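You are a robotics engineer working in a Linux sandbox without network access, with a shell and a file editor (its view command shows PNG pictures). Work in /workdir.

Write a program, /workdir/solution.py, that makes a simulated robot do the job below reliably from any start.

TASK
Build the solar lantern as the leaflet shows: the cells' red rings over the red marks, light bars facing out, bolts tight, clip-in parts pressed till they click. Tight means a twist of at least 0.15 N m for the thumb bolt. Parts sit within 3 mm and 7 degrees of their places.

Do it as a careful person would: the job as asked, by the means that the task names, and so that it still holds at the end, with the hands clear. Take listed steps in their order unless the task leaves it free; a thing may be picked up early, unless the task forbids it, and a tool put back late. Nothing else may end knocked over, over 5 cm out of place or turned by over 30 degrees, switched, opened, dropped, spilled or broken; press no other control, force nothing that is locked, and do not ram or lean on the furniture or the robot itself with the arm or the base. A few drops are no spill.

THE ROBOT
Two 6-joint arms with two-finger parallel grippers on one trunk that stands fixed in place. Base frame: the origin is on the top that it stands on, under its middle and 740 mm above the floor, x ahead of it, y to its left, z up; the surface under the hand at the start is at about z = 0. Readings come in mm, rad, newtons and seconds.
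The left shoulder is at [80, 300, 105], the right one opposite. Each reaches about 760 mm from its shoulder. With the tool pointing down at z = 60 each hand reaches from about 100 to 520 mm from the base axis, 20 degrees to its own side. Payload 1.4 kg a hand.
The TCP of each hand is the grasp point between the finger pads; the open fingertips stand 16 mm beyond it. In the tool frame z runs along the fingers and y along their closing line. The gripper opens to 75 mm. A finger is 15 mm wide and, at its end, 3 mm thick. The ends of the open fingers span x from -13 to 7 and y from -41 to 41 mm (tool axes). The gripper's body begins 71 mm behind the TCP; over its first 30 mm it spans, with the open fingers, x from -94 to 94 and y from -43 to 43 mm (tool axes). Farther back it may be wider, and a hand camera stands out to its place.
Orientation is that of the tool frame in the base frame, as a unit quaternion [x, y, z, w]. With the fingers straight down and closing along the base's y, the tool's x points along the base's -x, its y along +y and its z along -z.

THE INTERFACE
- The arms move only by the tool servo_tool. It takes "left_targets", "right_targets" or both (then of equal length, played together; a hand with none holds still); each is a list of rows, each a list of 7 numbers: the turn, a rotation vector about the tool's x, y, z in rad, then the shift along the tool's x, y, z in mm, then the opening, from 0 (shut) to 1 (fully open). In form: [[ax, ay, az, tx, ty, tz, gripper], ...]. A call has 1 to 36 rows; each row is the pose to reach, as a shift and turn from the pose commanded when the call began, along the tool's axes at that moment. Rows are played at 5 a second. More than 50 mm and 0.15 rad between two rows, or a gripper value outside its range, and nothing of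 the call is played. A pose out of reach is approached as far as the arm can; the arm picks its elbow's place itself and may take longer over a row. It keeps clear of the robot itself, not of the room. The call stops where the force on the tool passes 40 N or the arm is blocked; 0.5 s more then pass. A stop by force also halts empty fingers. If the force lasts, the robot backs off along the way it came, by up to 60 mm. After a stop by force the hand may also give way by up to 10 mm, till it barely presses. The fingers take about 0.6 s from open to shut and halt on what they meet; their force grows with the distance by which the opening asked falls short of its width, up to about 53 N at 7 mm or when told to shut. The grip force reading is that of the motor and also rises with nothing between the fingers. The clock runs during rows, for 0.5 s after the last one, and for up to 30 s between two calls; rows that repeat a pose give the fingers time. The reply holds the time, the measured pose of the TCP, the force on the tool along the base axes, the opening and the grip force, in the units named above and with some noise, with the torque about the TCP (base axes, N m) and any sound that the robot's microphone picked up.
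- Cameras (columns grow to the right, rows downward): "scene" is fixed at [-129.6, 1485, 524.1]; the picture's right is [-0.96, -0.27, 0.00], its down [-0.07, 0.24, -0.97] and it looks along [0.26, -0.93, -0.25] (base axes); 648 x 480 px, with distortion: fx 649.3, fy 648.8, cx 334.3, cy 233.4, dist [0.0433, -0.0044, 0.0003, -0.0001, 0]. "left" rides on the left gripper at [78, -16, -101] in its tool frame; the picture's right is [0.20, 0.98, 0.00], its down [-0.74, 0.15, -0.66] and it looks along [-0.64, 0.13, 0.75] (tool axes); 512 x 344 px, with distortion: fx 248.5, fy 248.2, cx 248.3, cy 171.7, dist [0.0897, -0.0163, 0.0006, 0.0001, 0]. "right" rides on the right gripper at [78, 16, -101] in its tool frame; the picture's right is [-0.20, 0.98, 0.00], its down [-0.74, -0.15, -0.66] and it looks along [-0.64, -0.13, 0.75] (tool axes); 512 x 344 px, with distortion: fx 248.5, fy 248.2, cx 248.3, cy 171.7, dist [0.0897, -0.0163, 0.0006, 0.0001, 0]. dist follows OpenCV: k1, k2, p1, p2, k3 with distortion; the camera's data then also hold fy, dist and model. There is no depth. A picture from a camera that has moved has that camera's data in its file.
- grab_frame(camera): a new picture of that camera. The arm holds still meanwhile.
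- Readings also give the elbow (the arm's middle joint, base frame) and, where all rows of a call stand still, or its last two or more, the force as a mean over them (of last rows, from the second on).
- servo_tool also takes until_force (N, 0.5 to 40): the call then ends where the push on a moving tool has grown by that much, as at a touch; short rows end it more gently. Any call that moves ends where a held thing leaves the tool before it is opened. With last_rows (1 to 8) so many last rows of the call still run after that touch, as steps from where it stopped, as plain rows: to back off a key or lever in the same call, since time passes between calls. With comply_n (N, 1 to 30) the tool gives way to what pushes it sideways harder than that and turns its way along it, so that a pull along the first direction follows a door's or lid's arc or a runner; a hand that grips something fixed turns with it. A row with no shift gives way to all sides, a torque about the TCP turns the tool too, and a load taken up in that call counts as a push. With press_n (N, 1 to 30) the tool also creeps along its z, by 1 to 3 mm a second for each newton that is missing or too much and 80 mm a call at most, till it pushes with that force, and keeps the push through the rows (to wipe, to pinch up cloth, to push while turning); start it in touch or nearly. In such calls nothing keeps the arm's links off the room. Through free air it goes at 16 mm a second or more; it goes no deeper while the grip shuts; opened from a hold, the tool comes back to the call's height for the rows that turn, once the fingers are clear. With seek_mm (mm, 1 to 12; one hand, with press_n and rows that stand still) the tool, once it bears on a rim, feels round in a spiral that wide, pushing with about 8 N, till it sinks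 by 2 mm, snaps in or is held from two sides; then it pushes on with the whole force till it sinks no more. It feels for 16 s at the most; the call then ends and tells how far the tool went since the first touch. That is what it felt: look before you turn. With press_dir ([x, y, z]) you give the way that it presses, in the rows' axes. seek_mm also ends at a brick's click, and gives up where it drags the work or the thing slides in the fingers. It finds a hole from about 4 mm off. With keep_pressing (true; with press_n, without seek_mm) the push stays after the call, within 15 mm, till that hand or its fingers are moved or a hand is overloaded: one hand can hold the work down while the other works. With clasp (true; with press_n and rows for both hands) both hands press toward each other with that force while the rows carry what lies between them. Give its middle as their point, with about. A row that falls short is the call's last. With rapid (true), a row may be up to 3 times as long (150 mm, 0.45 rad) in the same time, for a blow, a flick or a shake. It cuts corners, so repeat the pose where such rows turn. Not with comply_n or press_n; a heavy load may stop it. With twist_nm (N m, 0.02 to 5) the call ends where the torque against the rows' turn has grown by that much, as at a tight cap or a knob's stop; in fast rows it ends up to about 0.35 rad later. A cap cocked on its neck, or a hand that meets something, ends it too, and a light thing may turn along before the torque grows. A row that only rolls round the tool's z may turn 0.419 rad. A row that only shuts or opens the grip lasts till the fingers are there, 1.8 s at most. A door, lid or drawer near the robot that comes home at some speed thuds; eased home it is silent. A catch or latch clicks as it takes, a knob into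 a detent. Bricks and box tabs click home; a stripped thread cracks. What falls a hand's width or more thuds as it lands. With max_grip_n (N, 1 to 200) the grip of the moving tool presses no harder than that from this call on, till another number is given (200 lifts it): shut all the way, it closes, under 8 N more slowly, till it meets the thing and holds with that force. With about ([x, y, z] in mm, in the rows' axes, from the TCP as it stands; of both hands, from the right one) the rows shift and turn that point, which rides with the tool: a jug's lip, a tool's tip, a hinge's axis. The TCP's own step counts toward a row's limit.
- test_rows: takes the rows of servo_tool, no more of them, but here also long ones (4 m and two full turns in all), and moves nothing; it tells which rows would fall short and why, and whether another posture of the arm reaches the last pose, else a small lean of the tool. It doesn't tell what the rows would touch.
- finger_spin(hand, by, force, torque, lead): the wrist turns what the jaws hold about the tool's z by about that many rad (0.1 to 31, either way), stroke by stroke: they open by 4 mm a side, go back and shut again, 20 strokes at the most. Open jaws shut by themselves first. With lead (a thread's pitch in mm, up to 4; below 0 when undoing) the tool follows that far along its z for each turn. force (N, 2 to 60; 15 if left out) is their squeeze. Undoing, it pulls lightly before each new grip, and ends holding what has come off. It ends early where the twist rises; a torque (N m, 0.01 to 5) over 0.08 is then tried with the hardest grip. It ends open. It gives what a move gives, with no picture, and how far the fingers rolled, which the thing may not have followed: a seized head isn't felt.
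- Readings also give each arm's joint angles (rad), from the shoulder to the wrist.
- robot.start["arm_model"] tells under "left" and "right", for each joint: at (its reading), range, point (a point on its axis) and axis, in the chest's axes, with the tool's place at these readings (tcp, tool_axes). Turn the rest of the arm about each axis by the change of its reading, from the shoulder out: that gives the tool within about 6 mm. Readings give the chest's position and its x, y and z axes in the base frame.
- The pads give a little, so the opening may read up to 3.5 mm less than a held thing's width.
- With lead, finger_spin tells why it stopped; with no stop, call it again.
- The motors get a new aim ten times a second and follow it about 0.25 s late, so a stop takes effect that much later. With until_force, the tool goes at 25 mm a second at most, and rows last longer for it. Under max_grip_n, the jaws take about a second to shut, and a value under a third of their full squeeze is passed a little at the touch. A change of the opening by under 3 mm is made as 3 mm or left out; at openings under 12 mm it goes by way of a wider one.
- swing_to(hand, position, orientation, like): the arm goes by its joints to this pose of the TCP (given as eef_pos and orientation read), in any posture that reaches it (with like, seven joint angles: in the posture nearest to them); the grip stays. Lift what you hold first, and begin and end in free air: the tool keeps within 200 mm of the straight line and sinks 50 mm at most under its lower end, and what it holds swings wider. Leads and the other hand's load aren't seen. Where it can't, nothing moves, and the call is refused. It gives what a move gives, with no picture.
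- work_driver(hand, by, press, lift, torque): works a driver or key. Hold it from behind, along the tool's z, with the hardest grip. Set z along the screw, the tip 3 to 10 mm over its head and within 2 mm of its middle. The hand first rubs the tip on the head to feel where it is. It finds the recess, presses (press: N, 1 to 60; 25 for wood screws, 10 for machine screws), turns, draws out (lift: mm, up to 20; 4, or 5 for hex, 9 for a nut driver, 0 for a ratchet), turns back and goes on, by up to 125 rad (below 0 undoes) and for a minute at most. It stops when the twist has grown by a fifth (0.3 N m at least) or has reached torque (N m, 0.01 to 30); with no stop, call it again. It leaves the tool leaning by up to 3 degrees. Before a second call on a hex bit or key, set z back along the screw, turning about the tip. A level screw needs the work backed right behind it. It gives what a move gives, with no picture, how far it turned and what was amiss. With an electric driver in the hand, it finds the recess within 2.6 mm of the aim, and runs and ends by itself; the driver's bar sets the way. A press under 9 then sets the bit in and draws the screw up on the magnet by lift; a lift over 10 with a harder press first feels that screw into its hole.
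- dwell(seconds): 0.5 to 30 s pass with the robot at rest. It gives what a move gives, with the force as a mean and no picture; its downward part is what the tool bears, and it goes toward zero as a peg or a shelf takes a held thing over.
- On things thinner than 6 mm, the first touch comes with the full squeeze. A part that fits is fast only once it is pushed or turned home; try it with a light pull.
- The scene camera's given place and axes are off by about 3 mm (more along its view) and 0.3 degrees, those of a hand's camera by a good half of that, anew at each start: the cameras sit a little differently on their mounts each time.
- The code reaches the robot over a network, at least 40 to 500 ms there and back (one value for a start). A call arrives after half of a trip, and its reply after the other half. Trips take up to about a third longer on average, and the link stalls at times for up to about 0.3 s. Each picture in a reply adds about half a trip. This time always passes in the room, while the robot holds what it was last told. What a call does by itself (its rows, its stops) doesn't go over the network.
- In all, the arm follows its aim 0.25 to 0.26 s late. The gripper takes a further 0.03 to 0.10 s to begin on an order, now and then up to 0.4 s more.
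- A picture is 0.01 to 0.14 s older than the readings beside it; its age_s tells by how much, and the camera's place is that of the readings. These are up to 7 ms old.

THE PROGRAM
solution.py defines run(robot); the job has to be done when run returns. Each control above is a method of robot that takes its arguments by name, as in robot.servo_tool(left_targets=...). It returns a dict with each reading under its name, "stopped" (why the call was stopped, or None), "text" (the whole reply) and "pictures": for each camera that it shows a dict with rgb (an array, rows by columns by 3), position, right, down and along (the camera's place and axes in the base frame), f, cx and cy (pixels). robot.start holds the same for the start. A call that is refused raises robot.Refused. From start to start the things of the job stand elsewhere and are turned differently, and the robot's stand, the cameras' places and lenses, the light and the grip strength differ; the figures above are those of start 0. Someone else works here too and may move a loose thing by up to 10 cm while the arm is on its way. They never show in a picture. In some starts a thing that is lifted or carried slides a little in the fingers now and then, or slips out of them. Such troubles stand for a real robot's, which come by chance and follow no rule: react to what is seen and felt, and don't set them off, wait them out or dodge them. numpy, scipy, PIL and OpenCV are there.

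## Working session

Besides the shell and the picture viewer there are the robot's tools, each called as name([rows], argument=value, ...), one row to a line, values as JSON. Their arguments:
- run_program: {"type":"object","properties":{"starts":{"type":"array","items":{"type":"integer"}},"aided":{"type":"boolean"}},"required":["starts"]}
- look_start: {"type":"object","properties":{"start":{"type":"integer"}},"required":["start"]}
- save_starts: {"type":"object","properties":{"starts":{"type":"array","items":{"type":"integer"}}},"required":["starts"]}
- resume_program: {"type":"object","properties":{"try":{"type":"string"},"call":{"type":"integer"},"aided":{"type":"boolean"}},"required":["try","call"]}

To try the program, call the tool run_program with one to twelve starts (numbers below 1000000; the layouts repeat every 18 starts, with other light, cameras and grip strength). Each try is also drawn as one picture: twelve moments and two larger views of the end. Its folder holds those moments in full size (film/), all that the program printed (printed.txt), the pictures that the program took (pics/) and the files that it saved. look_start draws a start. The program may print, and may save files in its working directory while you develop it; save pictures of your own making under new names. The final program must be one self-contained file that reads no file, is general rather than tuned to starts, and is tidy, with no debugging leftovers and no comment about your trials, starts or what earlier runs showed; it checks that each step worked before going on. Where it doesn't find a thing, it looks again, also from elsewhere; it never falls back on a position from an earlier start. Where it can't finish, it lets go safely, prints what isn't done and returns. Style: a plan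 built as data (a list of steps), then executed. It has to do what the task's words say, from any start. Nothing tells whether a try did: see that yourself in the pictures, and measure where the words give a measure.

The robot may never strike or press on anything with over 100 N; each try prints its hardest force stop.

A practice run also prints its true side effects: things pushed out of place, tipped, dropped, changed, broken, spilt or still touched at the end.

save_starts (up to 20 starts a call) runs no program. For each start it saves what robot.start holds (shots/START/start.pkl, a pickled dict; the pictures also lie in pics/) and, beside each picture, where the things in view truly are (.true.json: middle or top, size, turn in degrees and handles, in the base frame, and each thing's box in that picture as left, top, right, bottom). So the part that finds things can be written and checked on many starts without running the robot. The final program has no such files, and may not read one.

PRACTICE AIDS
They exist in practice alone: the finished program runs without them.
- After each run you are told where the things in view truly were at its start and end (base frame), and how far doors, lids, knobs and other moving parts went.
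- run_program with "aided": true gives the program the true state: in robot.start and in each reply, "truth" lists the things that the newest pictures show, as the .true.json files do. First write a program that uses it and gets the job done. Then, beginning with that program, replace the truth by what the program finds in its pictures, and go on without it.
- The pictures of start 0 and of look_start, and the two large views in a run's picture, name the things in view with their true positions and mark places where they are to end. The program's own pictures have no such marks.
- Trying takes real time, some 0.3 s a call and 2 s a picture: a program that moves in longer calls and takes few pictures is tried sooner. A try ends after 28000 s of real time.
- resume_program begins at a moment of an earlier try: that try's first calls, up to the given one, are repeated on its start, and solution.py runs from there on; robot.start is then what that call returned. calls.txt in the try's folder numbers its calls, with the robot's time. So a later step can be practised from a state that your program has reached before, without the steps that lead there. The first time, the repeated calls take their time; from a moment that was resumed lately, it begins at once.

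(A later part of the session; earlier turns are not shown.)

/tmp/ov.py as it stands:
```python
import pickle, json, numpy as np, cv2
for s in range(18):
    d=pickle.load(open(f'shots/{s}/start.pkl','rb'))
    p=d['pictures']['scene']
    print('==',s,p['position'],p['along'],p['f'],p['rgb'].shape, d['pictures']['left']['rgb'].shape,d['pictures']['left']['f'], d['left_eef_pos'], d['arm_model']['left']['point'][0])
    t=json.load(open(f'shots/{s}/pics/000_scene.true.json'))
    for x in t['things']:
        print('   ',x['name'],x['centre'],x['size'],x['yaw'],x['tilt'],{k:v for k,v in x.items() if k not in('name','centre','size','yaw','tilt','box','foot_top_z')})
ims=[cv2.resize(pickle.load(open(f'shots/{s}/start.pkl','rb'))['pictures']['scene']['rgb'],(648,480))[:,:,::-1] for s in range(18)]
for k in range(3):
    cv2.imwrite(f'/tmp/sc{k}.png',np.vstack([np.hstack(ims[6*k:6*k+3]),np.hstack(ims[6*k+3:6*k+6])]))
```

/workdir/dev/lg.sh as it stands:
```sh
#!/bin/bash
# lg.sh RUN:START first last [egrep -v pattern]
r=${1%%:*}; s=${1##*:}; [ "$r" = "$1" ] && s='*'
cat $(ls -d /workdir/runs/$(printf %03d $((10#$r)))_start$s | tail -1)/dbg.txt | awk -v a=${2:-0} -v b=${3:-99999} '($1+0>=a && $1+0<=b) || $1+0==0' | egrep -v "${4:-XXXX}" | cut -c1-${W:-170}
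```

```bash
cd /workdir; grep -n "STATE" runs/027_start23/dbg.txt | cut -c1-90 | head -30; sed -n '1,110p' src/35_parts.py
```

```text
14:34 STATE before standing the foot t=442 cpu=82
22:53 STATE before first cell t=724 cpu=155
37:78 STATE before second cell t=760 cpu=161
60:120 STATE before dimmer board t=819 cpu=174
76:146 STATE before deck t=851 cpu=178
96:181 STATE before port stopper t=928 cpu=186
114:216 STATE before port stopper t=995 cpu=203
118:221 STATE before port stopper t=1131 cpu=215
136:253 STATE before dimmer knob t=1198 cpu=219
157:290 STATE before lamp core t=1291 cpu=226
173:316 STATE before light bar 1 t=1364 cpu=234
180:334 STATE before light bar 1 t=1411 cpu=238
190:348 STATE before light bar 1 t=1513 cpu=244
210:386 STATE before light bar 1 t=1674 cpu=250
220:401 STATE before light bar 1 t=1745 cpu=259
236:428 STATE end t=1970 cpu=364
# ---------------------------------------------------------------- the kit

def foot_shape(marks=()):
    """The foot; marks are the x and y of its red marks."""
    pockets = [Prism('black', 67.6, 19.1, 5.7, 20, x=CELL_X, y=y, light=0.75) for y in CELL_YS]
    pockets.append(Prism('black', 23.6, 41.6, 12.2, 20, x=38, light=0.85))
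    return Shape(
        Prism('black', 140, 56, 0, 15, 12.2, holes=pockets),
        *[rod('brass', 11, 15, 20, x=x, holes=[rod('dark', 6, 10, 25, x=x)]) for x in BOLT_XS],
        *[Prism('steel', 1, 8, 5.7, 15.2, x=CELL_X + end, y=y) for y in CELL_YS for end in (-33.5, 33.5)],
        *[Prism('red', 13.5, 16.3, 1, 5.9, x=x, y=y) for x, y in marks])


def deck_shape():
    holes = [Prism('grey', 5.8, 13.4, 13.5, 30, x=-38, light=0.4), rod('dark', 7.4, -1, 30, x=38)]
    holes += [rod('green', 5.8, -1, 30, x=x, light=0.25) for x in BOLT_XS]
    return Shape(
        Prism('green', 140, 56, 0, 20.4, 12.4, holes=holes),
        rod('white', 42.3, 20.4, 24.7), Prism('brass', 9.7, 9.7, 24.7, 39),
        *[rod('green', 19, 20.4, 28.1, x=x, holes=[rod('green', 14.6, 10, 40, x=x, light=0.6)]) for x in BOLT_XS])


def core_shape():
    slots = [Prism('alloy', 18.4, 5.6, 0, 38, y=11.9, frame=rot_z(side),
                   holes=[Prism('alloy', 15.1, 3.9, 2, 39, y=11.05, frame=rot_z(side), light=0.8),
                          Prism('alloy', 8.7, 6, 2, 39, y=15, frame=rot_z(side), light=0.8)])
             for side in range(0, 360, 90)]
    return Shape(Prism('alloy', 18.3, 18.3, 0, 38, holes=[Prism('dark', 10.3, 10.3, -1, 39, light=3)]), *slots)


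def roof_shape():
    holes = [Prism('green', 67.4, 45.1, 14.4, 20, light=0.85)]
    holes += [rod('green', 7.7, -1, 20, x=x, light=0.25) for x in (-42, 42)]
    holes += [rod('green', 6, -1, 20, x=x, light=0.25) for x in BOLT_XS]
    return Shape(Prism('green', 140, 56, 0, 16, 12, holes=holes),
                 *[Prism('copper', 6.5, 8.5, 13, 14.5, x=x) for x in (-22, 22)])


def handle_shape():
    flat = rot_x(90)
    gaps = [Prism('yellow', 71.6, 50.3, -20, 20, 2, y=5.15, frame=flat), Prism('yellow', 120, 30, -30, 0)]
    return Shape(Prism('yellow', 94.4, 59.8, -6.1, 6.1, 8.2, y=9.9, frame=flat, holes=gaps),
                 *[rod('yellow', 7, -7.6, 0, x=x) for x in (-42, 42)])


def tray_shape():
    holes = [Prism('dark', 67.8, 18.7, 7, 20, x=-52.3, y=y, light=3) for y in (-44.6, -8.4)]
    holes += [rod('dark', 7.8, 3, 20, x=x, y=38.5, light=3) for x in (2.3, 86.3)]
    holes.append(Prism('dark', 6, 13.5, 3, 20, x=72.5, y=-31.8, light=3))
    return Shape(Prism('tray', 192.6, 128.5, 0, 12.6, 4, holes=holes),
                 Prism('tray', 14, 14, 12.6, 20.3, x=24, y=-32), Prism('tray', 40, 24, 12.6, 19.9, x=-52.3, y=38.4))


CELL_X, CELL_YS, MARK_OFFSET, BOLT_XS = -10.2, (-11.1, 11.1), 24.6, (-60, 60)
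SHAPES = {
    'foot': foot_shape(),
    'cell': Shape(rod('purple', 18.4, -32.5, 32.5, frame=rot_y(90)), rod('red', 18.5, 18.2, 27, frame=rot_y(90))),
    'board': Shape(Prism('blue', 22, 40, 0, 2), Prism('steel', 13, 13, 2, 10, light=1.15), rod('steel', 5.9, 10, 34),
                   *[Prism('black', 7, 7, 2, 3.3, x=-4 * side, y=13 * side) for side in (-1, 1)]),
    'deck': deck_shape(),
    'stopper': Shape(Prism('red', 11.6, 19.8, 6, 13.8), Prism('red', 5.6, 12.8, 0, 6)),
    'knob': Shape(rod('black', 15.4, 0, 15)),
    'core': core_shape(),
    'bar': Shape(Prism('steel', 12, 3, 0, 52), Prism('amber', 7.2, 0.2, 3, 48.3, y=-1.5)),
    'globe': Shape(rod('glass', 49.2, 0, 74, holes=[rod('glass', 43.4, -1, 75)])),
    'disc': Shape(rod('steel', 49, 9, 17), rod('steel', 38, 0, 9)),
    'pillar': Shape(rod('yellow', 14, 0, 88, holes=[rod('yellow', 6, -1, 90, light=0.3)])),
    'roof': roof_shape(),
    'bolt': Shape(rod('black', 22, 127.8, 140), rod('shank', 5, 0, 127.8)),
    'panel': Shape(Prism('navy', 66, 44, 0, 3.8)),
    'handle': handle_shape(),
    'tray': tray_shape(),
    'bar rack': Shape(Prism('grey', 170.4, 44, 0, 17.6, 3)),
    'pillar rack': Shape(Prism('grey', 192.6, 56, 0, 31.6, 3)),
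}

SEATS = {  # where the parts are kept in their holders
    'tray': [('cell', shift(-52.3, -44.8, 16.4)), ('cell', shift(-52.3, -8.6, 16.4) @ rot_z(180)),
             ('board', shift(24, -32, 20.4)), ('panel', shift(-52.3, 38.4, 20))],
    'bar rack': [('bar', shift(x, 0, 3)) for x in (-63, -21, 21, 63)],
    'pillar rack': [('pillar', shift(-75, 0, 10)), ('pillar', shift(-27, 0, 10)),
                    ('bolt', shift(24, 0, 4)), ('bolt', shift(76, 0, 4))],
}
SPARE_SEATS = {'handle': shift(44.3, 38.5, 12.6), 'stopper': shift(72.5, -31.8, 6.8)}  # in the tray
FACES = {'bar': -EY, 'panel': EZ}  # the telling side of flat parts
UPRIGHT, OVER, ON_SIDE, ON_END = np.eye(4), rot_x(180), rot_x(90), rot_y(90)

# How a kind is found: its telling colour, the place and area (mm2) of that colour, in how many turns about z
# it looks the same (0: it is round), and the ways in which it can lie on the bench, the usual one first.
Looks = namedtuple('Looks', 'paint spot area turns rests')
LOOKS = {
    'deck': Looks('green', (0, 0, 15), 6500, 1, [UPRIGHT, OVER]),
    'foot': Looks('black', (0, 0, 12), 6500, 1, [UPRIGHT]),
    'roof': Looks('green', (0, 0, 12), 7000, 2, [UPRIGHT, OVER]),
    'tray': Looks('purple', (-52.3, -26.7, 18), 900, 1, [UPRIGHT]),
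    'pillar rack': Looks('yellow', (-51, 0, 65), 750, 1, [UPRIGHT]),
    'bar rack': Looks('grey', (0, 0, 14), 6000, 1, [UPRIGHT]),
    'handle': Looks('yellow', (0, 0, 26), 2000, 2, [ON_SIDE]),
    'disc': Looks('grey', (0, 0, 16), 1500, 0, [UPRIGHT, OVER]),
    'globe': Looks('glass', (0, 0, 37), 2500, 0, [UPRIGHT, ON_END]),
    'core': Looks('grey', (0, 0, 28), 350, 4, [UPRIGHT, ON_END]),
    'stopper': Looks('red', (0, 0, 8), 300, 2, [ON_END, OVER, UPRIGHT, ON_SIDE]),
    'knob': Looks('black', (0, 0, 8), 260, 0, [UPRIGHT, ON_END]),
    'cell': Looks('purple', (-7, 0, 0), 900, 1, [UPRIGHT]),
    'board': Looks('blue', (0, 0, 2), 400, 2, [UPRIGHT]),
    'bar': Looks('yellow', (0, 0, 26), 300, 1, [rot_x(-90), ON_SIDE]),
    'pillar': Looks('yellow', (0, 0, 44), 1100, 0, [ON_END, UPRIGHT]),
    'bolt': Looks('black', (0, 0, 134), 330, 0, [rot_y(86.3)]),
    'panel': Looks('navy', (0, 0, 3), 2200, 2, [UPRIGHT]),
}
```

```bash
cd /workdir; W=220 dev/lg.sh 27:23 316 430; ls runs/027_start23; cat runs/027_start23/printed.txt
```

```text
316 see r foot 0.76; deck 0.77; core 0.86
316 misfit [0.51 1.28]  true [373.0, 96.0, 59.0] yaw -9.0 tilt 0 (belief [370.8 90.6 59.3] -100) on foot [-0.2 1. 59. ]
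316 STATE before light bar 1 t=1364 cpu=234
316 take bar left c10.9 w3 | lean 8 x-8 o21 c4.3 | lean 0 x7 o15 c1.6 true [391.0, -43.0, 29.0] yaw -102.0 tilt 0 (belief [387.9 -51.  29. ] -102) on foot [-133.9 -40.9  29. ]
319 see l bar rack 0.72 [-1.4 -0. -0.7 -0.1 0.1 0.2]
328 held w 2.1 true [390.0, -41.0, 61.0] yaw -102.0 tilt 7 (belief [388.2 -48.  60.2] -102) on foot [-132.1 -39.5  61. ]
333 see l deck 0.50 [0.8 0.5 0.3 -0.1 -0.1 0.3]; core 0.31
332 see r foot 0.68 [-0.4 1.8 0.8 0.1 -0.  0.2]; deck 0.72; core 0.55 [0.6 -0.1 -1.3 0.1 0.1 -3.4]; bar 0.75 [-0.7 -0.4 9.6 -0.5 7.9 -0.6]
334 SETBACK the bar does not lie in the fingers as planned
334 STATE before light bar 1 t=1411 cpu=238
338 see l deck 0.58; core 0.29
337 see r foot 0.70 [0.2 -1.9 -0.1 -0. -0. -0.4]; deck 0.74; core 0.48 [0.5 1.1 0. -0.  1.  3.1]; bar 0.79 [3.  0.5 0.1 0.5 -1.6 -0.6]
341 see l deck 0.60 [0.5 1.4 -0. -0. -0.  0.3]; core 0.25
340 see r foot 0.64 [-0.8 -0.8 0.1 -0.1 0.1 0.1]; deck 0.81; core 0.53 [1.3 -0.4 2.5 -0.2 -0.5 -0.4]; bar 0.43 [-5.3 -0.4 2.7 0.8 2.2 1. ]
344 see l deck 0.60; core 0.27
343 see r foot 0.60; deck 0.73; core 0.58 [1.3 0.8 -0.1 -0.7 2.7 2.6]; bar 0.82 [2.4 -1.5 -0.9 -1.5 -2.4 -0.3]
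347 see l deck 0.54; core 0.26
346 see r foot 0.61; deck 0.72; core 0.51 [0.5 0.7 -0.5 -0.5 0.3 -2.9]; bar 0.78 [0.6 -0.  3.3 -0. -0.7 -0.5]
348 SETBACK the bar does not lie in the fingers as planned
348 STATE before light bar 1 t=1513 cpu=244
353 see l deck 0.53 [2.  0.1 -0.1 0. -0.1 0.3]; core 0.32
352 see r foot 0.60 [-1.3 1.7 0.3 0.1 0.  0.2]; deck 0.72; core 0.52 [1.1 -0.1 1.3 1.6 0.4 -5.7]; bar 0.74 [-2.4 0.3 0.5 -0.2 -0.7 -0.3]
356 see l deck 0.52; core 0.28
355 see r foot 0.80 [-1.1 0.8 -0.9 0.  0.1 -0.4]; deck 0.76; core 0.59 [-0.5 -0.6 0.7 0.8 -1.3 1. ]; bar 0.41 [-2.1 0. -0.9 1.3 -7.2 -0.1]
359 see l deck 0.58 [-0.8 -1.4 -0. -0.1 0.  0.1]; core 0.29
358 see r foot 0.78; deck 0.77; core 0.70 [-0.1 -0.5 0. -1.4 -1.2 2. ]; bar 0.36
359 insert doubt 0.80
362 peck [0. 0.] -> [-2.1 -2.4 50. -1.4 1. -0.1] lowest 26.00
365 peck [-0.8 1.1] -> [-3.1 -1.9 49.3 -1.6 1.4 0.1] lowest 26.00
368 peck [-0.6 0.7] -> [-3.2 -1.7 48.6 -2.  1.6 1.4] lowest 26.00
371 see l deck 0.54 [0.7 -0.6 -0.2 -0.1 -0. -0.1]; core 0.25
370 see r foot 0.87; deck 0.76; core 0.49 [1. -1.5 0.2 0.5 0.6 -3.1]; bar 0.32
373 peck [-0.2 2.7] -> [-1.4 -2. 49.4 -1.6 1.6 -1.6] lowest 26.00
376 peck [-1.8 1.8] -> [-0.7 -2.8 49.9 -1.6 0.9 1.9] lowest 26.00
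379 peck [-0.2 1.3] -> [-0.5 -2.5 49.7 -1.5 1.2 -2.5] lowest 26.00
382 peck [-1.5 3.3] -> [1.6 -3.3 49.9 -2.1 1.1 2.3] lowest 26.00
385 see l deck 0.62 [-0.9 0.2 -0.1 -0.1 -0.  0.1]; core 0.30
384 see r foot 0.87 [1. -1.6 0. -0.  0.  0.3]; deck 0.78; core 0.60 [0.2 -0.6 -0.1 -0.6 -1. -3.8]; bar 0.41 [-0.7 -0.1 3.4 0.1 -3.9 0.2]
386 SETBACK the bar does not lie in the fingers as planned
386 STATE before light bar 1 t=1674 cpu=250
386 hand over left 36 True
386 NO HANDOVER
386 hand over left 20 False
386 NO HANDOVER
386 put aside left bar
386 lay down left c0.5 w3 | - | lean 7 x0 o15 c0.5 [232.  27.3 28.2]
397 take bar right c6.4 w12 | lean 54 x0 o30 c1.1 | lean 53 x0 o24 c2.6 true [248.0, 29.0, 29.0] yaw -144.0 tilt 1 (belief [244.  23.6 26. ] -149) on foot [-87.9 112.5 29. ]
401 see r bar 0.20
401 SETBACK the bar is not where it was
401 STATE before light bar 1 t=1745 cpu=259
401 LOCATE bar [244.  23.6 26. ] true [248.0, 29.0, 29.0] yaw -144.0 tilt 1 (belief [244.  23.6 26. ] -149) on foot [-87.9 112.5 29. ]
405 find bar True true [248.0, 29.0, 29.0] yaw -144.0 tilt 1 (belief [254.6 12.3 38.7] 40) on foot [-87.9 112.5 29. ] [0. -0.7 0.7]
413 find bar True true [248.0, 29.0, 29.0] yaw -144.0 tilt 1 (belief [592.2 -267.1  1.6] 104) on foot [-87.9 112.5 29. ] [0. 1. 0.]
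424 find bar True true [248.0, 29.0, 29.0] yaw -144.0 tilt 1 (belief [374.4 84.4 67.3] 61) on foot [-87.9 112.5 29. ] [0.2 -0.  1. ]
426 find bar True true [248.0, 29.0, 29.0] yaw -144.0 tilt 1 (belief [551.1 -75.5  1.6] 180) on foot [-87.9 112.5 29. ] [-0. 1. 0.]
426 relay bar True
426 NO RELAY
426 giving None
426 relay bar True
426 NO RELAY
426 giving None
426 relay bar False
426 NO RELAY
426 shove bar False
426 TROUBLE no hand can bring the bar to its place
428 STATE end t=1970 cpu=364
calls.txt
dbg.txt
film
film.png
log.pkl
ov
pics
printed.txt
solution.py
st
port stopper: the stopper does not lie in the fingers as planned; trying again
port stopper: the stopper does not lie in the fingers as planned; trying again
light bar 1: the bar does not lie in the fingers as planned; trying again
light bar 1: the bar does not lie in the fingers as planned; trying again
light bar 1: the bar does not lie in the fingers as planned; trying again
light bar 1: the bar is not where it was; trying again
Stopped: no hand can bring the bar to its place
Not done: light bar 1, light bar 2, light bar 3, light bar 4, globe, mirror disc, pillar 1, pillar 2, roof, thumb bolt 1, thumb bolt 2, tightening thumb bolt 1, tightening thumb bolt 2, solar panel, handle
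```

```bash
cd /workdir; python3 dev/raw.py 27:23 317 340 4 1; cat dev/raw.py | head -30
```

```text
exec(open('/workdir/dev/ds.py').read())
ims=[]
for n,im in rawpics(sys.argv[1],int(sys.argv[2]),int(sys.argv[3])):
    z=float(sys.argv[5]) if len(sys.argv)>5 else 1; im=cv2.resize((255*(im/255)**(1/1.3)).astype(np.uint8),None,fx=z,fy=z,interpolation=cv2.INTER_CUBIC); cv2.putText(im,str(n),(4,14),0,0.5,(0,255,255),1); ims.append(im)
sheet(ims,int(sys.argv[4]) if len(sys.argv)>4 else 3)
```

View /tmp/a.png

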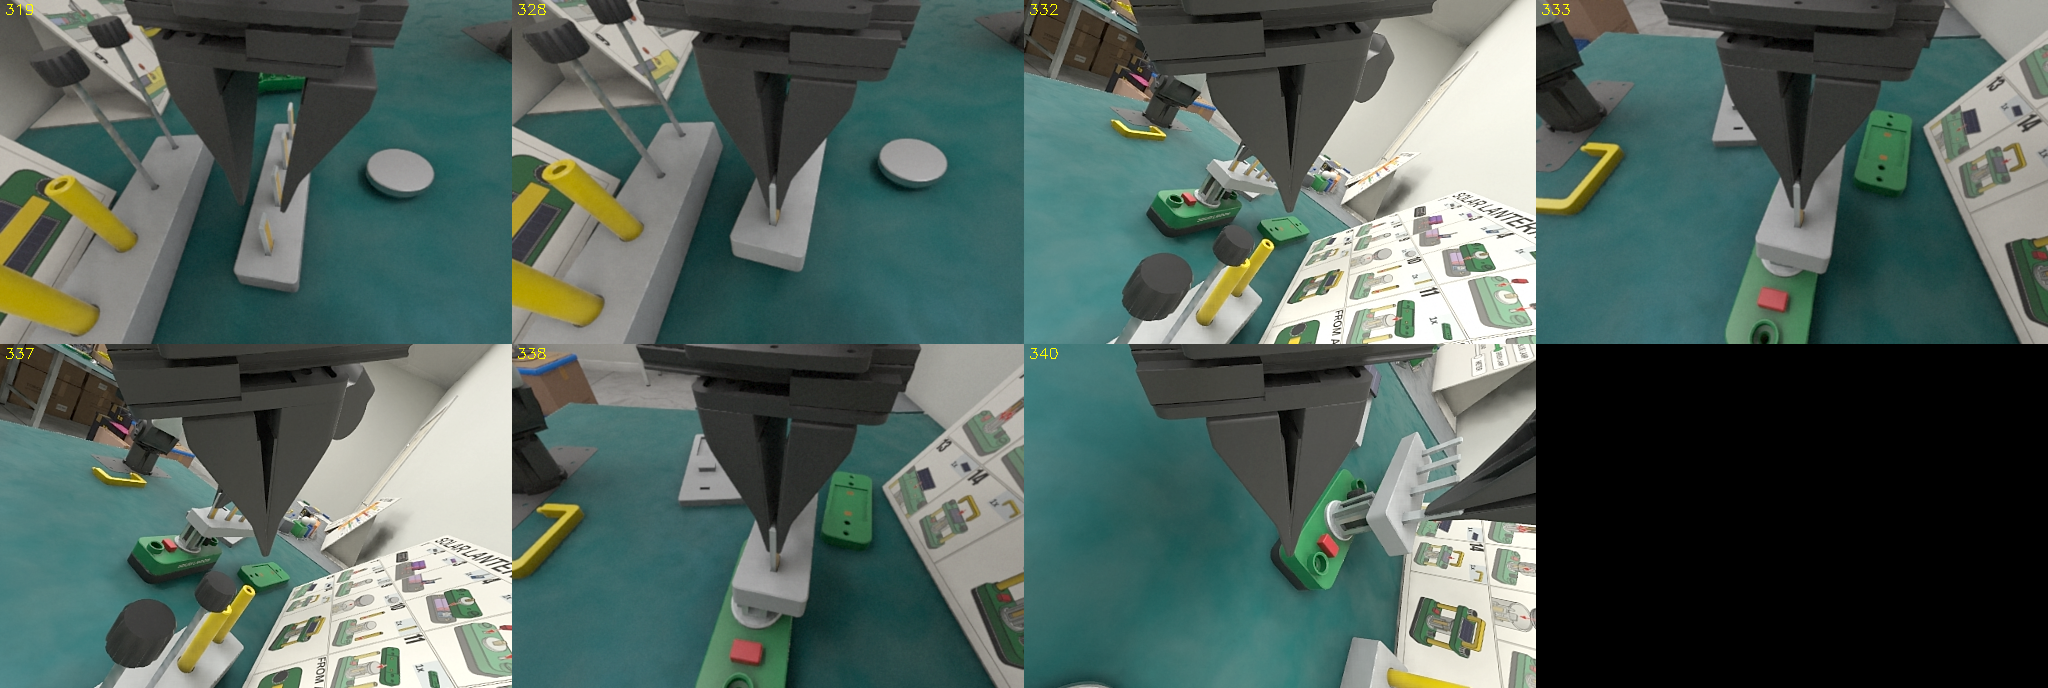

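```bash
cd /workdir; grep -n "STATE\|SETBACK\|take bar\|shove\|giving\|RELAY\|TROUBLE\|HANDOVER" runs/027_start27/dbg.txt | cut -c1-200 | sed -n '8,200p'
```

```text
100:199 giving None
133:264 STATE before dimmer knob t=1221 cpu=227
156:299 STATE before lamp core t=1291 cpu=239
172:325 STATE before light bar 1 t=1355 cpu=247
173:325 take bar left c4.2 w12 | lean 0 x0 o30 c0.7 | lean 0 x7 o24 c1.7 true [322.0, 132.0, 29.0] yaw -64.0 tilt 0 (belief [332.7 129.8 28.9] -65) on foot [-97.8 68.9 29. ]
203:401 SETBACK the bar does not go in
204:401 STATE before light bar 1 t=1519 cpu=257
207:406 SETBACK the bar does not lie in the fingers as planned
208:406 STATE before light bar 1 t=1528 cpu=259
213:414 SETBACK the bar does not lie in the fingers as planned
214:414 STATE before light bar 1 t=1543 cpu=262
216:414 NO HANDOVER
220:419 take bar right c9.9 w12 | lean 54 x0 o30 c1.1 | - true [267.0, 42.0, 120.0] yaw -128.0 tilt 60 (belief [279.8 36.7 120.5] -128) on foot [-75.1 171.9 120. ]
227:434 take bar left c4.8 w12 | lean 63 x0 o30 c1.2 | lean 6 x7 o24 c1.8 true [318.0, 6.0, 235.0] yaw -157.0 tilt 68 (belief [325.6  2.4 236.2] -158) on foot [-135.  189.4 235. ]
237:458 SETBACK the bar does not lie in the fingers as planned
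238:458 STATE before light bar 1 t=1630 cpu=274
241:463 SETBACK the bar does not lie in the fingers as planned
242:463 STATE before light bar 1 t=1642 cpu=276
244:463 NO HANDOVER
248:468 take bar right c9.9 w12 | lean 53 x0 o30 c1.2 | - true [246.0, 4.0, 118.0] yaw -150.0 tilt 46 (belief [258.9 -9. 113.2] -151) on foot [-67.6 214.7 118. ]
255:485 take bar left c5.9 w12 | lean 67 x0 o30 c2.3 | lean 0 x7 o24 c1.8 true [244.0, 43.0, 110.0] yaw -135.0 tilt 67 (belief [264.2 36.4 106.5] -135) on foot [-53. 178.5 110. ]
263:504 SETBACK the bar does not lie in the fingers as planned
264:504 STATE before light bar 1 t=1728 cpu=289
275:520 STATE before light bar 2 t=1756 cpu=292
276:520 take bar left c5.6 w12 | lean 12 x0 o30 c0.7 | lean 12 x22 o24 c3.1 true [340.0, 94.0, 29.0] yaw -64.0 tilt 0 (belief [350.4 90.9 28.9] -65) on foot [-127.2  99.  29. ]
290:547 STATE before light bar 3 t=1824 cpu=306
291:547 take bar left c6.0 w12 | lean 6 x0 o30 c0.7 | lean 6 x22 o24 c3.5 true [359.0, 56.0, 29.0] yaw -64.0 tilt 0 (belief [368.2 53.  29. ] -65) on foot [-157.5 128.7  29. ]
297:563 SETBACK the bar does not lie in the fingers as planned
298:563 STATE before light bar 3 t=1868 cpu=315
323:607 SETBACK the bar is not in its place
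324:607 STATE before light bar 3 t=1955 cpu=329
329:613 NO RELAY
330:613 giving left c9.4 w12 | lean 24 x0 o30 c2.2 | -
331:613 take bar left c9.4 w12 | lean 24 x0 o30 c2.2 | - true [258.0, 179.0, 19.0] yaw -28.0 tilt 46 (belief [269.9 176.4 20.4] 150) on foot [-22.  45.3 19. ]
342:638 NO HANDOVER
344:638 NO HANDOVER
350:646 NO RELAY
351:646 giving left c12.3 w12 | lean 24 x0 o30 c2.4 | -
352:646 take bar left c12.3 w12 | lean 24 x0 o30 c2.4 | - true [403.0, 371.0, 2.0] yaw 31.0 tilt 90 (belief [417.9 367.  1.5] -150) on foot [-96.5 -183.4  2. ]
363:675 NO HANDOVER
366:680 take bar right c15.8 w12 | lean 93 x0 o30 c2.9 | - true [363.0, 90.0, 257.0] yaw 173.0 tilt 68 (belief [373.  89.1 257.5] -13) on foot [-150.2  95.3 257. ]
373:695 take bar left c8.0 w12 | lean 68 x0 o30 c2.0 | lean 0 x15 o24 c2.9 true [229.0, -38.0, 189.0] yaw 38.0 tilt 112 (belief [236.5 -39.8 190. ] -143) on foot [-65.2 259.9 189. ]
389:726 STATE before light bar 4 t=2237 cpu=410
390:726 take bar left c6.7 w12 | lean 0 x0 o30 c1.3 | lean 0 x22 o24 c2.9 true [378.0, 19.0, 29.0] yaw -64.0 tilt 0 (belief [386.2 14.7 29.1] -65) on foot [-187.5 157.5  29. ]
404:755 STATE before globe t=2277 cpu=416
419:785 STATE before mirror disc t=2315 cpu=421
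434:810 STATE before pillar 1 t=2351 cpu=428
451:838 STATE before pillar 2 t=2391 cpu=435
468:867 STATE before roof t=2431 cpu=441
470:867 NO RELAY
471:867 giving None
473:867 NO RELAY
474:871 shove roof True
479:875 NO RELAY
480:875 giving None
482:875 NO RELAY
483:879 shove roof True
488:883 NO RELAY
489:883 giving None
491:883 NO RELAY
492:887 shove roof True
497:891 NO RELAY
498:891 giving None
500:891 NO RELAY
501:895 shove roof True
506:900 NO RELAY
507:900 giving None
509:900 NO RELAY
510:904 shove roof True
515:908 NO RELAY
516:908 giving None
518:908 NO RELAY
519:912 shove roof True
524:916 NO RELAY
525:916 giving None
527:916 NO RELAY
528:920 shove roof True
529:920 TROUBLE no hand can bring the roof to its place
530:923 STATE end t=2720 cpu=612
```

```bash
cd /workdir; W=230 dev/lg.sh 27:27 325 420; W=230 dev/lg.sh 27:27 867 925 "relay|RELAY|giving"
```

```text
325 see r foot 0.72; deck 0.77; core 0.88
325 misfit [0.09 0.88]  true [251.0, 229.0, 59.0] yaw -109.0 tilt 0 (belief [263.3 227.5 58.8] -20) on foot [0.9 0.3 59. ]
325 STATE before light bar 1 t=1355 cpu=247
325 take bar left c4.2 w12 | lean 0 x0 o30 c0.7 | lean 0 x7 o24 c1.7 true [322.0, 132.0, 29.0] yaw -64.0 tilt 0 (belief [332.7 129.8 28.9] -65) on foot [-97.8 68.9 29. ]
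328 see l bar rack 0.86 [1.4 -1.4 -0.3 0. -0.1 0. ]; bar 0.73
335 see l bar 0.62
335 held w 10.9 true [321.0, 132.0, 65.0] yaw -64.0 tilt 1 (belief [332.9 130.8 64.6] -64) on foot [-96.8 69.3 65. ]
339 see l foot 0.37; deck 0.66 [0.3 -1.  0.2 0.  0.  0. ]; core 0.83; bar 0.55
338 see r foot 0.75 [1.5 0.  0.7 -0.2 -0.1 0.1]; deck 0.66; core 0.86; bar 0.59 [-1.2 1.2 -4.3 0.2 0.2 0.2]
342 see l foot 0.43 [-1. -0.6 -0.1 -0.  0.  0.5]; deck 0.70; core 0.83; bar 0.61
341 see r foot 0.78 [0.2 1.  0. -0. -0. -0.3]; deck 0.66; core 0.85; bar 0.63 [-0.3 0.4 -0.9 0.3 -0.1 -0.3]
342 insert doubt 0.51
346 peck [0. 0.] -> [-1.5 -0.2 28.6 0.1 1.3 0. ] lowest 11.33
348 peck [-0.7 0.4] -> [-1.2 -1.7 28.5 -0.4 0.4 -0. ] lowest 11.33
351 peck [-0.6 -0.9] -> [0.2 -1. 28.3 -0.6 0.2 1.7] lowest 11.33
354 see l foot 0.43; deck 0.70; core 0.81; bar 0.63
353 see r foot 0.78; deck 0.65; core 0.87; bar 0.62
357 peck [0. 0.3] -> [-0.6 -1.6 29. -0.2 0.9 -2.1] lowest 11.33
361 peck [-1.6 -0.7] -> [1.2 -0.1 28.6 -0.4 0.2 2.3] lowest 11.33
364 peck [0.6 -1.3] -> [-1.3 -0.4 29. -0.3 0.7 -2.4] lowest 11.33
367 peck [-0.8 0.7] -> [-1.1 -1.4 29.2 -0.4 0.4 2.6] lowest 11.33
370 see l deck 0.70 [-0.9 0.8 0.  0.  0. -0.2]; core 0.79; bar 0.63
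369 see r deck 0.64; core 0.87; bar 0.65 [-0.2 0.6 -0.7 0.2 0.  0.1]
373 peck [-1.4 -1.7] -> [0.3 0.6 28.1 -0.1 1. -2.2] lowest 11.33
375 peck [0.9 -0. ] -> [-2.6 -1.2 28.2 0.  1.1 3.3] lowest 11.33
378 peck [-2.3 0.3] -> [1.7 -1.4 27.8 -0.3 0.2 -2.8] lowest 11.33
382 peck [0. -2.1] -> [-0.9 1.7 26.3 0.1 0.4 3.4] lowest 11.33
385 see l foot 0.49 [-0.1 -0.9 -0.  0.  0.  0.3]; deck 0.72; core 0.80; bar 0.58
384 see r foot 0.76 [-0.5 0.9 -0. -0.  0.  0. ]; deck 0.65; core 0.84
388 peck [0.1 1.3] -> [0.7 -2.1 10.7 -0.2 -0.2 -3.3] lowest 11.33
392 peck [-1.9 -1.4] -> [0.6 -1.8 27.8 -0.8 0.5 3.7] lowest 11.33
396 peck [1.4 -1.3] -> [-2.5 -1.2 28. -0.4 1. -3.6] lowest 11.33
400 peck [-1.8 0.8] -> [1.1 -1.8 28.4 -0.2 0.7 3.9] lowest 11.33
401 SETBACK the bar does not go in
401 STATE before light bar 1 t=1519 cpu=257
405 see l foot 0.58; deck 0.66; core 0.84; bar 0.53
404 see r foot 0.66; deck 0.68; core 0.89; bar 0.64 [1.1 -3.3 6.2 -1.3 -0.6 -0.1]
406 SETBACK the bar does not lie in the fingers as planned
406 STATE before light bar 1 t=1528 cpu=259
410 see l foot 0.35; deck 0.71; core 0.84; bar 0.54 [0.1 -0.3 0.1 1.8 0.2 0.2]
409 see r foot 0.65 [-2.2 -1.4 -0.1 -0.1 0.1 -0.3]; deck 0.62; core 0.86; bar 0.65
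413 see l foot 0.46; deck 0.68; core 0.74; bar 0.57
412 see r foot 0.70 [0.9 0.1 0. -0. -0.  0.1]; deck 0.63; core 0.89; bar 0.69 [-0.7 3. -6.5 0.3 0.8 -0.1]
414 SETBACK the bar does not lie in the fingers as planned
414 STATE before light bar 1 t=1543 cpu=262
414 hand over left 23 True
414 NO HANDOVER
414 hand over left 23 False
419 see l bar 0.56
418 see r bar 0.67 [1.7 -1.9 0. -0.7 -0.4 -0. ]
419 take bar right c9.9 w12 | lean 54 x0 o30 c1.1 | - true [267.0, 42.0, 120.0] yaw -128.0 tilt 60 (belief [279.8 36.7 120.5] -128) on foot [-75.1 171.9 120. ]
867 see r foot 0.76; deck 0.58; pillar 0.86
867 misfit [0.34 0.18]  true [195.0, 249.0, 79.0] yaw 10.0 tilt 0 (belief [207.2 247.8 78.8] 10) on foot [60.4 -0.4 79. ]
867 STATE before roof t=2431 cpu=441
871 shove roof True
871 LOCATE roof [564.5 520.2  8. ] true [557.0, 518.0, 8.0] yaw -72.0 tilt 0 (belief [564.5 520.2  8. ] 83) on foot [-194.3 -372.6  8. ]
873 find roof True true [557.0, 518.0, 8.0] yaw -72.0 tilt 0 (belief [574.1 511.6  8. ] 107) on foot [-194.3 -372.6  8. ] [0. -0. 1.]
875 find roof True true [557.0, 518.0, 8.0] yaw -72.0 tilt 0 (belief [573.6 513.3  8. ] 107) on foot [-194.3 -372.6  8. ] [0. -0. 1.]
879 shove roof True
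879 LOCATE roof [564.4 542.4  8. ] true [556.0, 544.0, 8.0] yaw -76.0 tilt 0 (belief [564.4 542.4  8. ] 82) on foot [-184.9 -396.8  8. ]
881 find roof True true [556.0, 544.0, 8.0] yaw -76.0 tilt 0 (belief [572.7 540.4  8. ] 104) on foot [-184.9 -396.8  8. ] [0. -0. 1.]
883 find roof True true [556.0, 544.0, 8.0] yaw -76.0 tilt 0 (belief [572.6 540.2  8. ] 104) on foot [-184.9 -396.8  8. ] [0. -0. 1.]
887 shove roof True
887 LOCATE roof [565.4 570.  8. ] true [554.0, 566.0, 8.0] yaw -80.0 tilt 0 (belief [565.4 570.  8. ] 78) on foot [-175.8 -417.   8. ]
889 find roof True true [554.0, 566.0, 8.0] yaw -80.0 tilt 0 (belief [570.5 561.7  8. ] 100) on foot [-175.8 -417.   8. ] [-0. 0. 1.]
891 find roof True true [554.0, 566.0, 8.0] yaw -80.0 tilt 0 (belief [570.6 561.1  8. ] 99) on foot [-175.8 -417.   8. ] [-0. 0. 1.]
895 shove roof True
895 LOCATE roof [565.6 591.3  8. ] true [553.0, 594.0, 8.0] yaw -84.0 tilt 0 (belief [565.6 591.3  8. ] 74) on foot [-165.8 -443.1  8. ]
898 find roof True true [553.0, 594.0, 8.0] yaw -84.0 tilt 0 (belief [569.6 590.3  8. ] 96) on foot [-165.8 -443.1  8. ] [0. -0. 1.]
900 find roof True true [553.0, 594.0, 8.0] yaw -84.0 tilt 0 (belief [569.5 590.2  8. ] 96) on foot [-165.8 -443.1  8. ] [0. -0. 1.]
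904 shove roof True
904 LOCATE roof [566.4 620.7  8. ] true [554.0, 622.0, 8.0] yaw -86.0 tilt 0 (belief [566.4 620.7  8. ] 70) on foot [-157.6 -469.9  8. ]
906 find roof True true [554.0, 622.0, 8.0] yaw -86.0 tilt 0 (belief [571.2 617.8  8. ] 93) on foot [-157.6 -469.9  8. ] [0. -0. 1.]
908 find roof True true [554.0, 622.0, 8.0] yaw -86.0 tilt 0 (belief [571.8 616.9  8. ] 93) on foot [-157.6 -469.9  8. ] [0. -0. 1.]
912 shove roof True
912 LOCATE roof [570.1 647.5  8. ] true [557.0, 649.0, 8.0] yaw -88.0 tilt 0 (belief [570.1 647.5  8. ] 68) on foot [-151.6 -496.4  8. ]
914 find roof True true [557.0, 649.0, 8.0] yaw -88.0 tilt 0 (belief [574.1 645.7  8. ] 91) on foot [-151.6 -496.4  8. ] [0. -0. 1.]
916 find roof True true [557.0, 649.0, 8.0] yaw -88.0 tilt 0 (belief [575.3 644.3  8. ] 91) on foot [-151.6 -496.4  8. ] [0. -0. 1.]
920 shove roof True
920 TROUBLE no hand can bring the roof to its place
923 STATE end t=2720 cpu=612
```

```bash
cd /workdir; n=$(grep "STATE before solar panel" runs/027_start26/dbg.txt | head -1 | cut -d' ' -f1); W=230 dev/lg.sh 27:26 $n 99999 | head -70; python3 dev/ov.py 27:27 335 342 3 500 >/dev/null
```

```text
947 STATE before solar panel t=3662 cpu=346
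947 take panel left c8.7 w44 | lean 18 x0 o62 c0.7 | lean 18 x5 o56 c4.5 no truth
950 see l tray 0.74; panel 0.84
958 see l panel 0.71
958 held w 42.7 no truth
963 see l roof 0.76 [-0.2 0.9 0.3 0.1 -0.1 -0.6]; panel 0.71
962 see r foot 0.55 [-1.2 -0.5 -0.  0.1 0.1 0.1]; deck 0.72; roof 0.55; panel 0.72 [-1.2 0.3 0.9 -0.2 -0.2 0. ]
966 see l roof 0.72 [-0.9 -2.2 0.1 0.2 -0. -0.1]; panel 0.79
965 see r foot 0.57 [-1.2 -1.2 0.  0.  0.1 0.3]; deck 0.69; roof 0.50; panel 0.71
967 peck [0 0] -> [-1.3 -1.4 5.2 -0.9 -0.7 0.3] lowest 0.00
970 see l roof 0.77 [-0.2 -1.3 0. -0.  0.1 -0.2]; panel 0.72
969 see r foot 0.71 [-0.7 -0.9 0.  0.1 0.  0.3]; deck 0.72; roof 0.54; panel 0.74
992 release [0.7 -0.1 6.5 0. -0.1 0.3]
996 see l roof 0.77 [0.5 1.3 -0.  0. -0.1 -0.3]; panel 0.71 [0.4 3.2 1.5 2.1 0.3 0.5]
997 see r foot 0.69 [0.2 1. -0.  0. -0.  0.1]; deck 0.71; roof 0.58; panel 0.80
997 misfit [3.03 1.77]  no truth
1000 see l foot 0.50 [1.6 0.3 -0.2 0. -0.1 -0.2]; deck 0.65 [-1.2 0.8 0.9 -0.  0.1 0. ]; roof 0.60; panel 0.75 [0.1 -1. -1.8 0.8 -0.8 0.1]
1002 see r foot 0.56 [-1. -1.1 -0.3 0.  0. -0.3]; deck 0.72 [0.2 -0.4 1.1 0.2 -0.2 -0.2]; roof 0.55; panel 0.82 [1.1 4.2 2.7 0. -0.2 -0.7]
1002 misfit [3.24 1.51]  no truth
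1002 SETBACK the panel does not sit right
1002 STATE before solar panel t=3841 cpu=354
1002 take panel right c9.2 w44 | lean 7 x0 o62 c2.4 | lean 6 x5 o56 c3.6 no truth
1005 see r panel 0.57
1013 SETBACK the fingers did not get hold of the panel
1013 STATE before solar panel t=3864 cpu=357
1013 LOCATE panel [260.7 -107.5 135.1] no truth
1064 LOCATE panel [260.7 -107.5 135.1] no truth
1068 NO TRAVEL right
1117 TROUBLE the panel is not to be found
1119 STATE end t=4100 cpu=417
```

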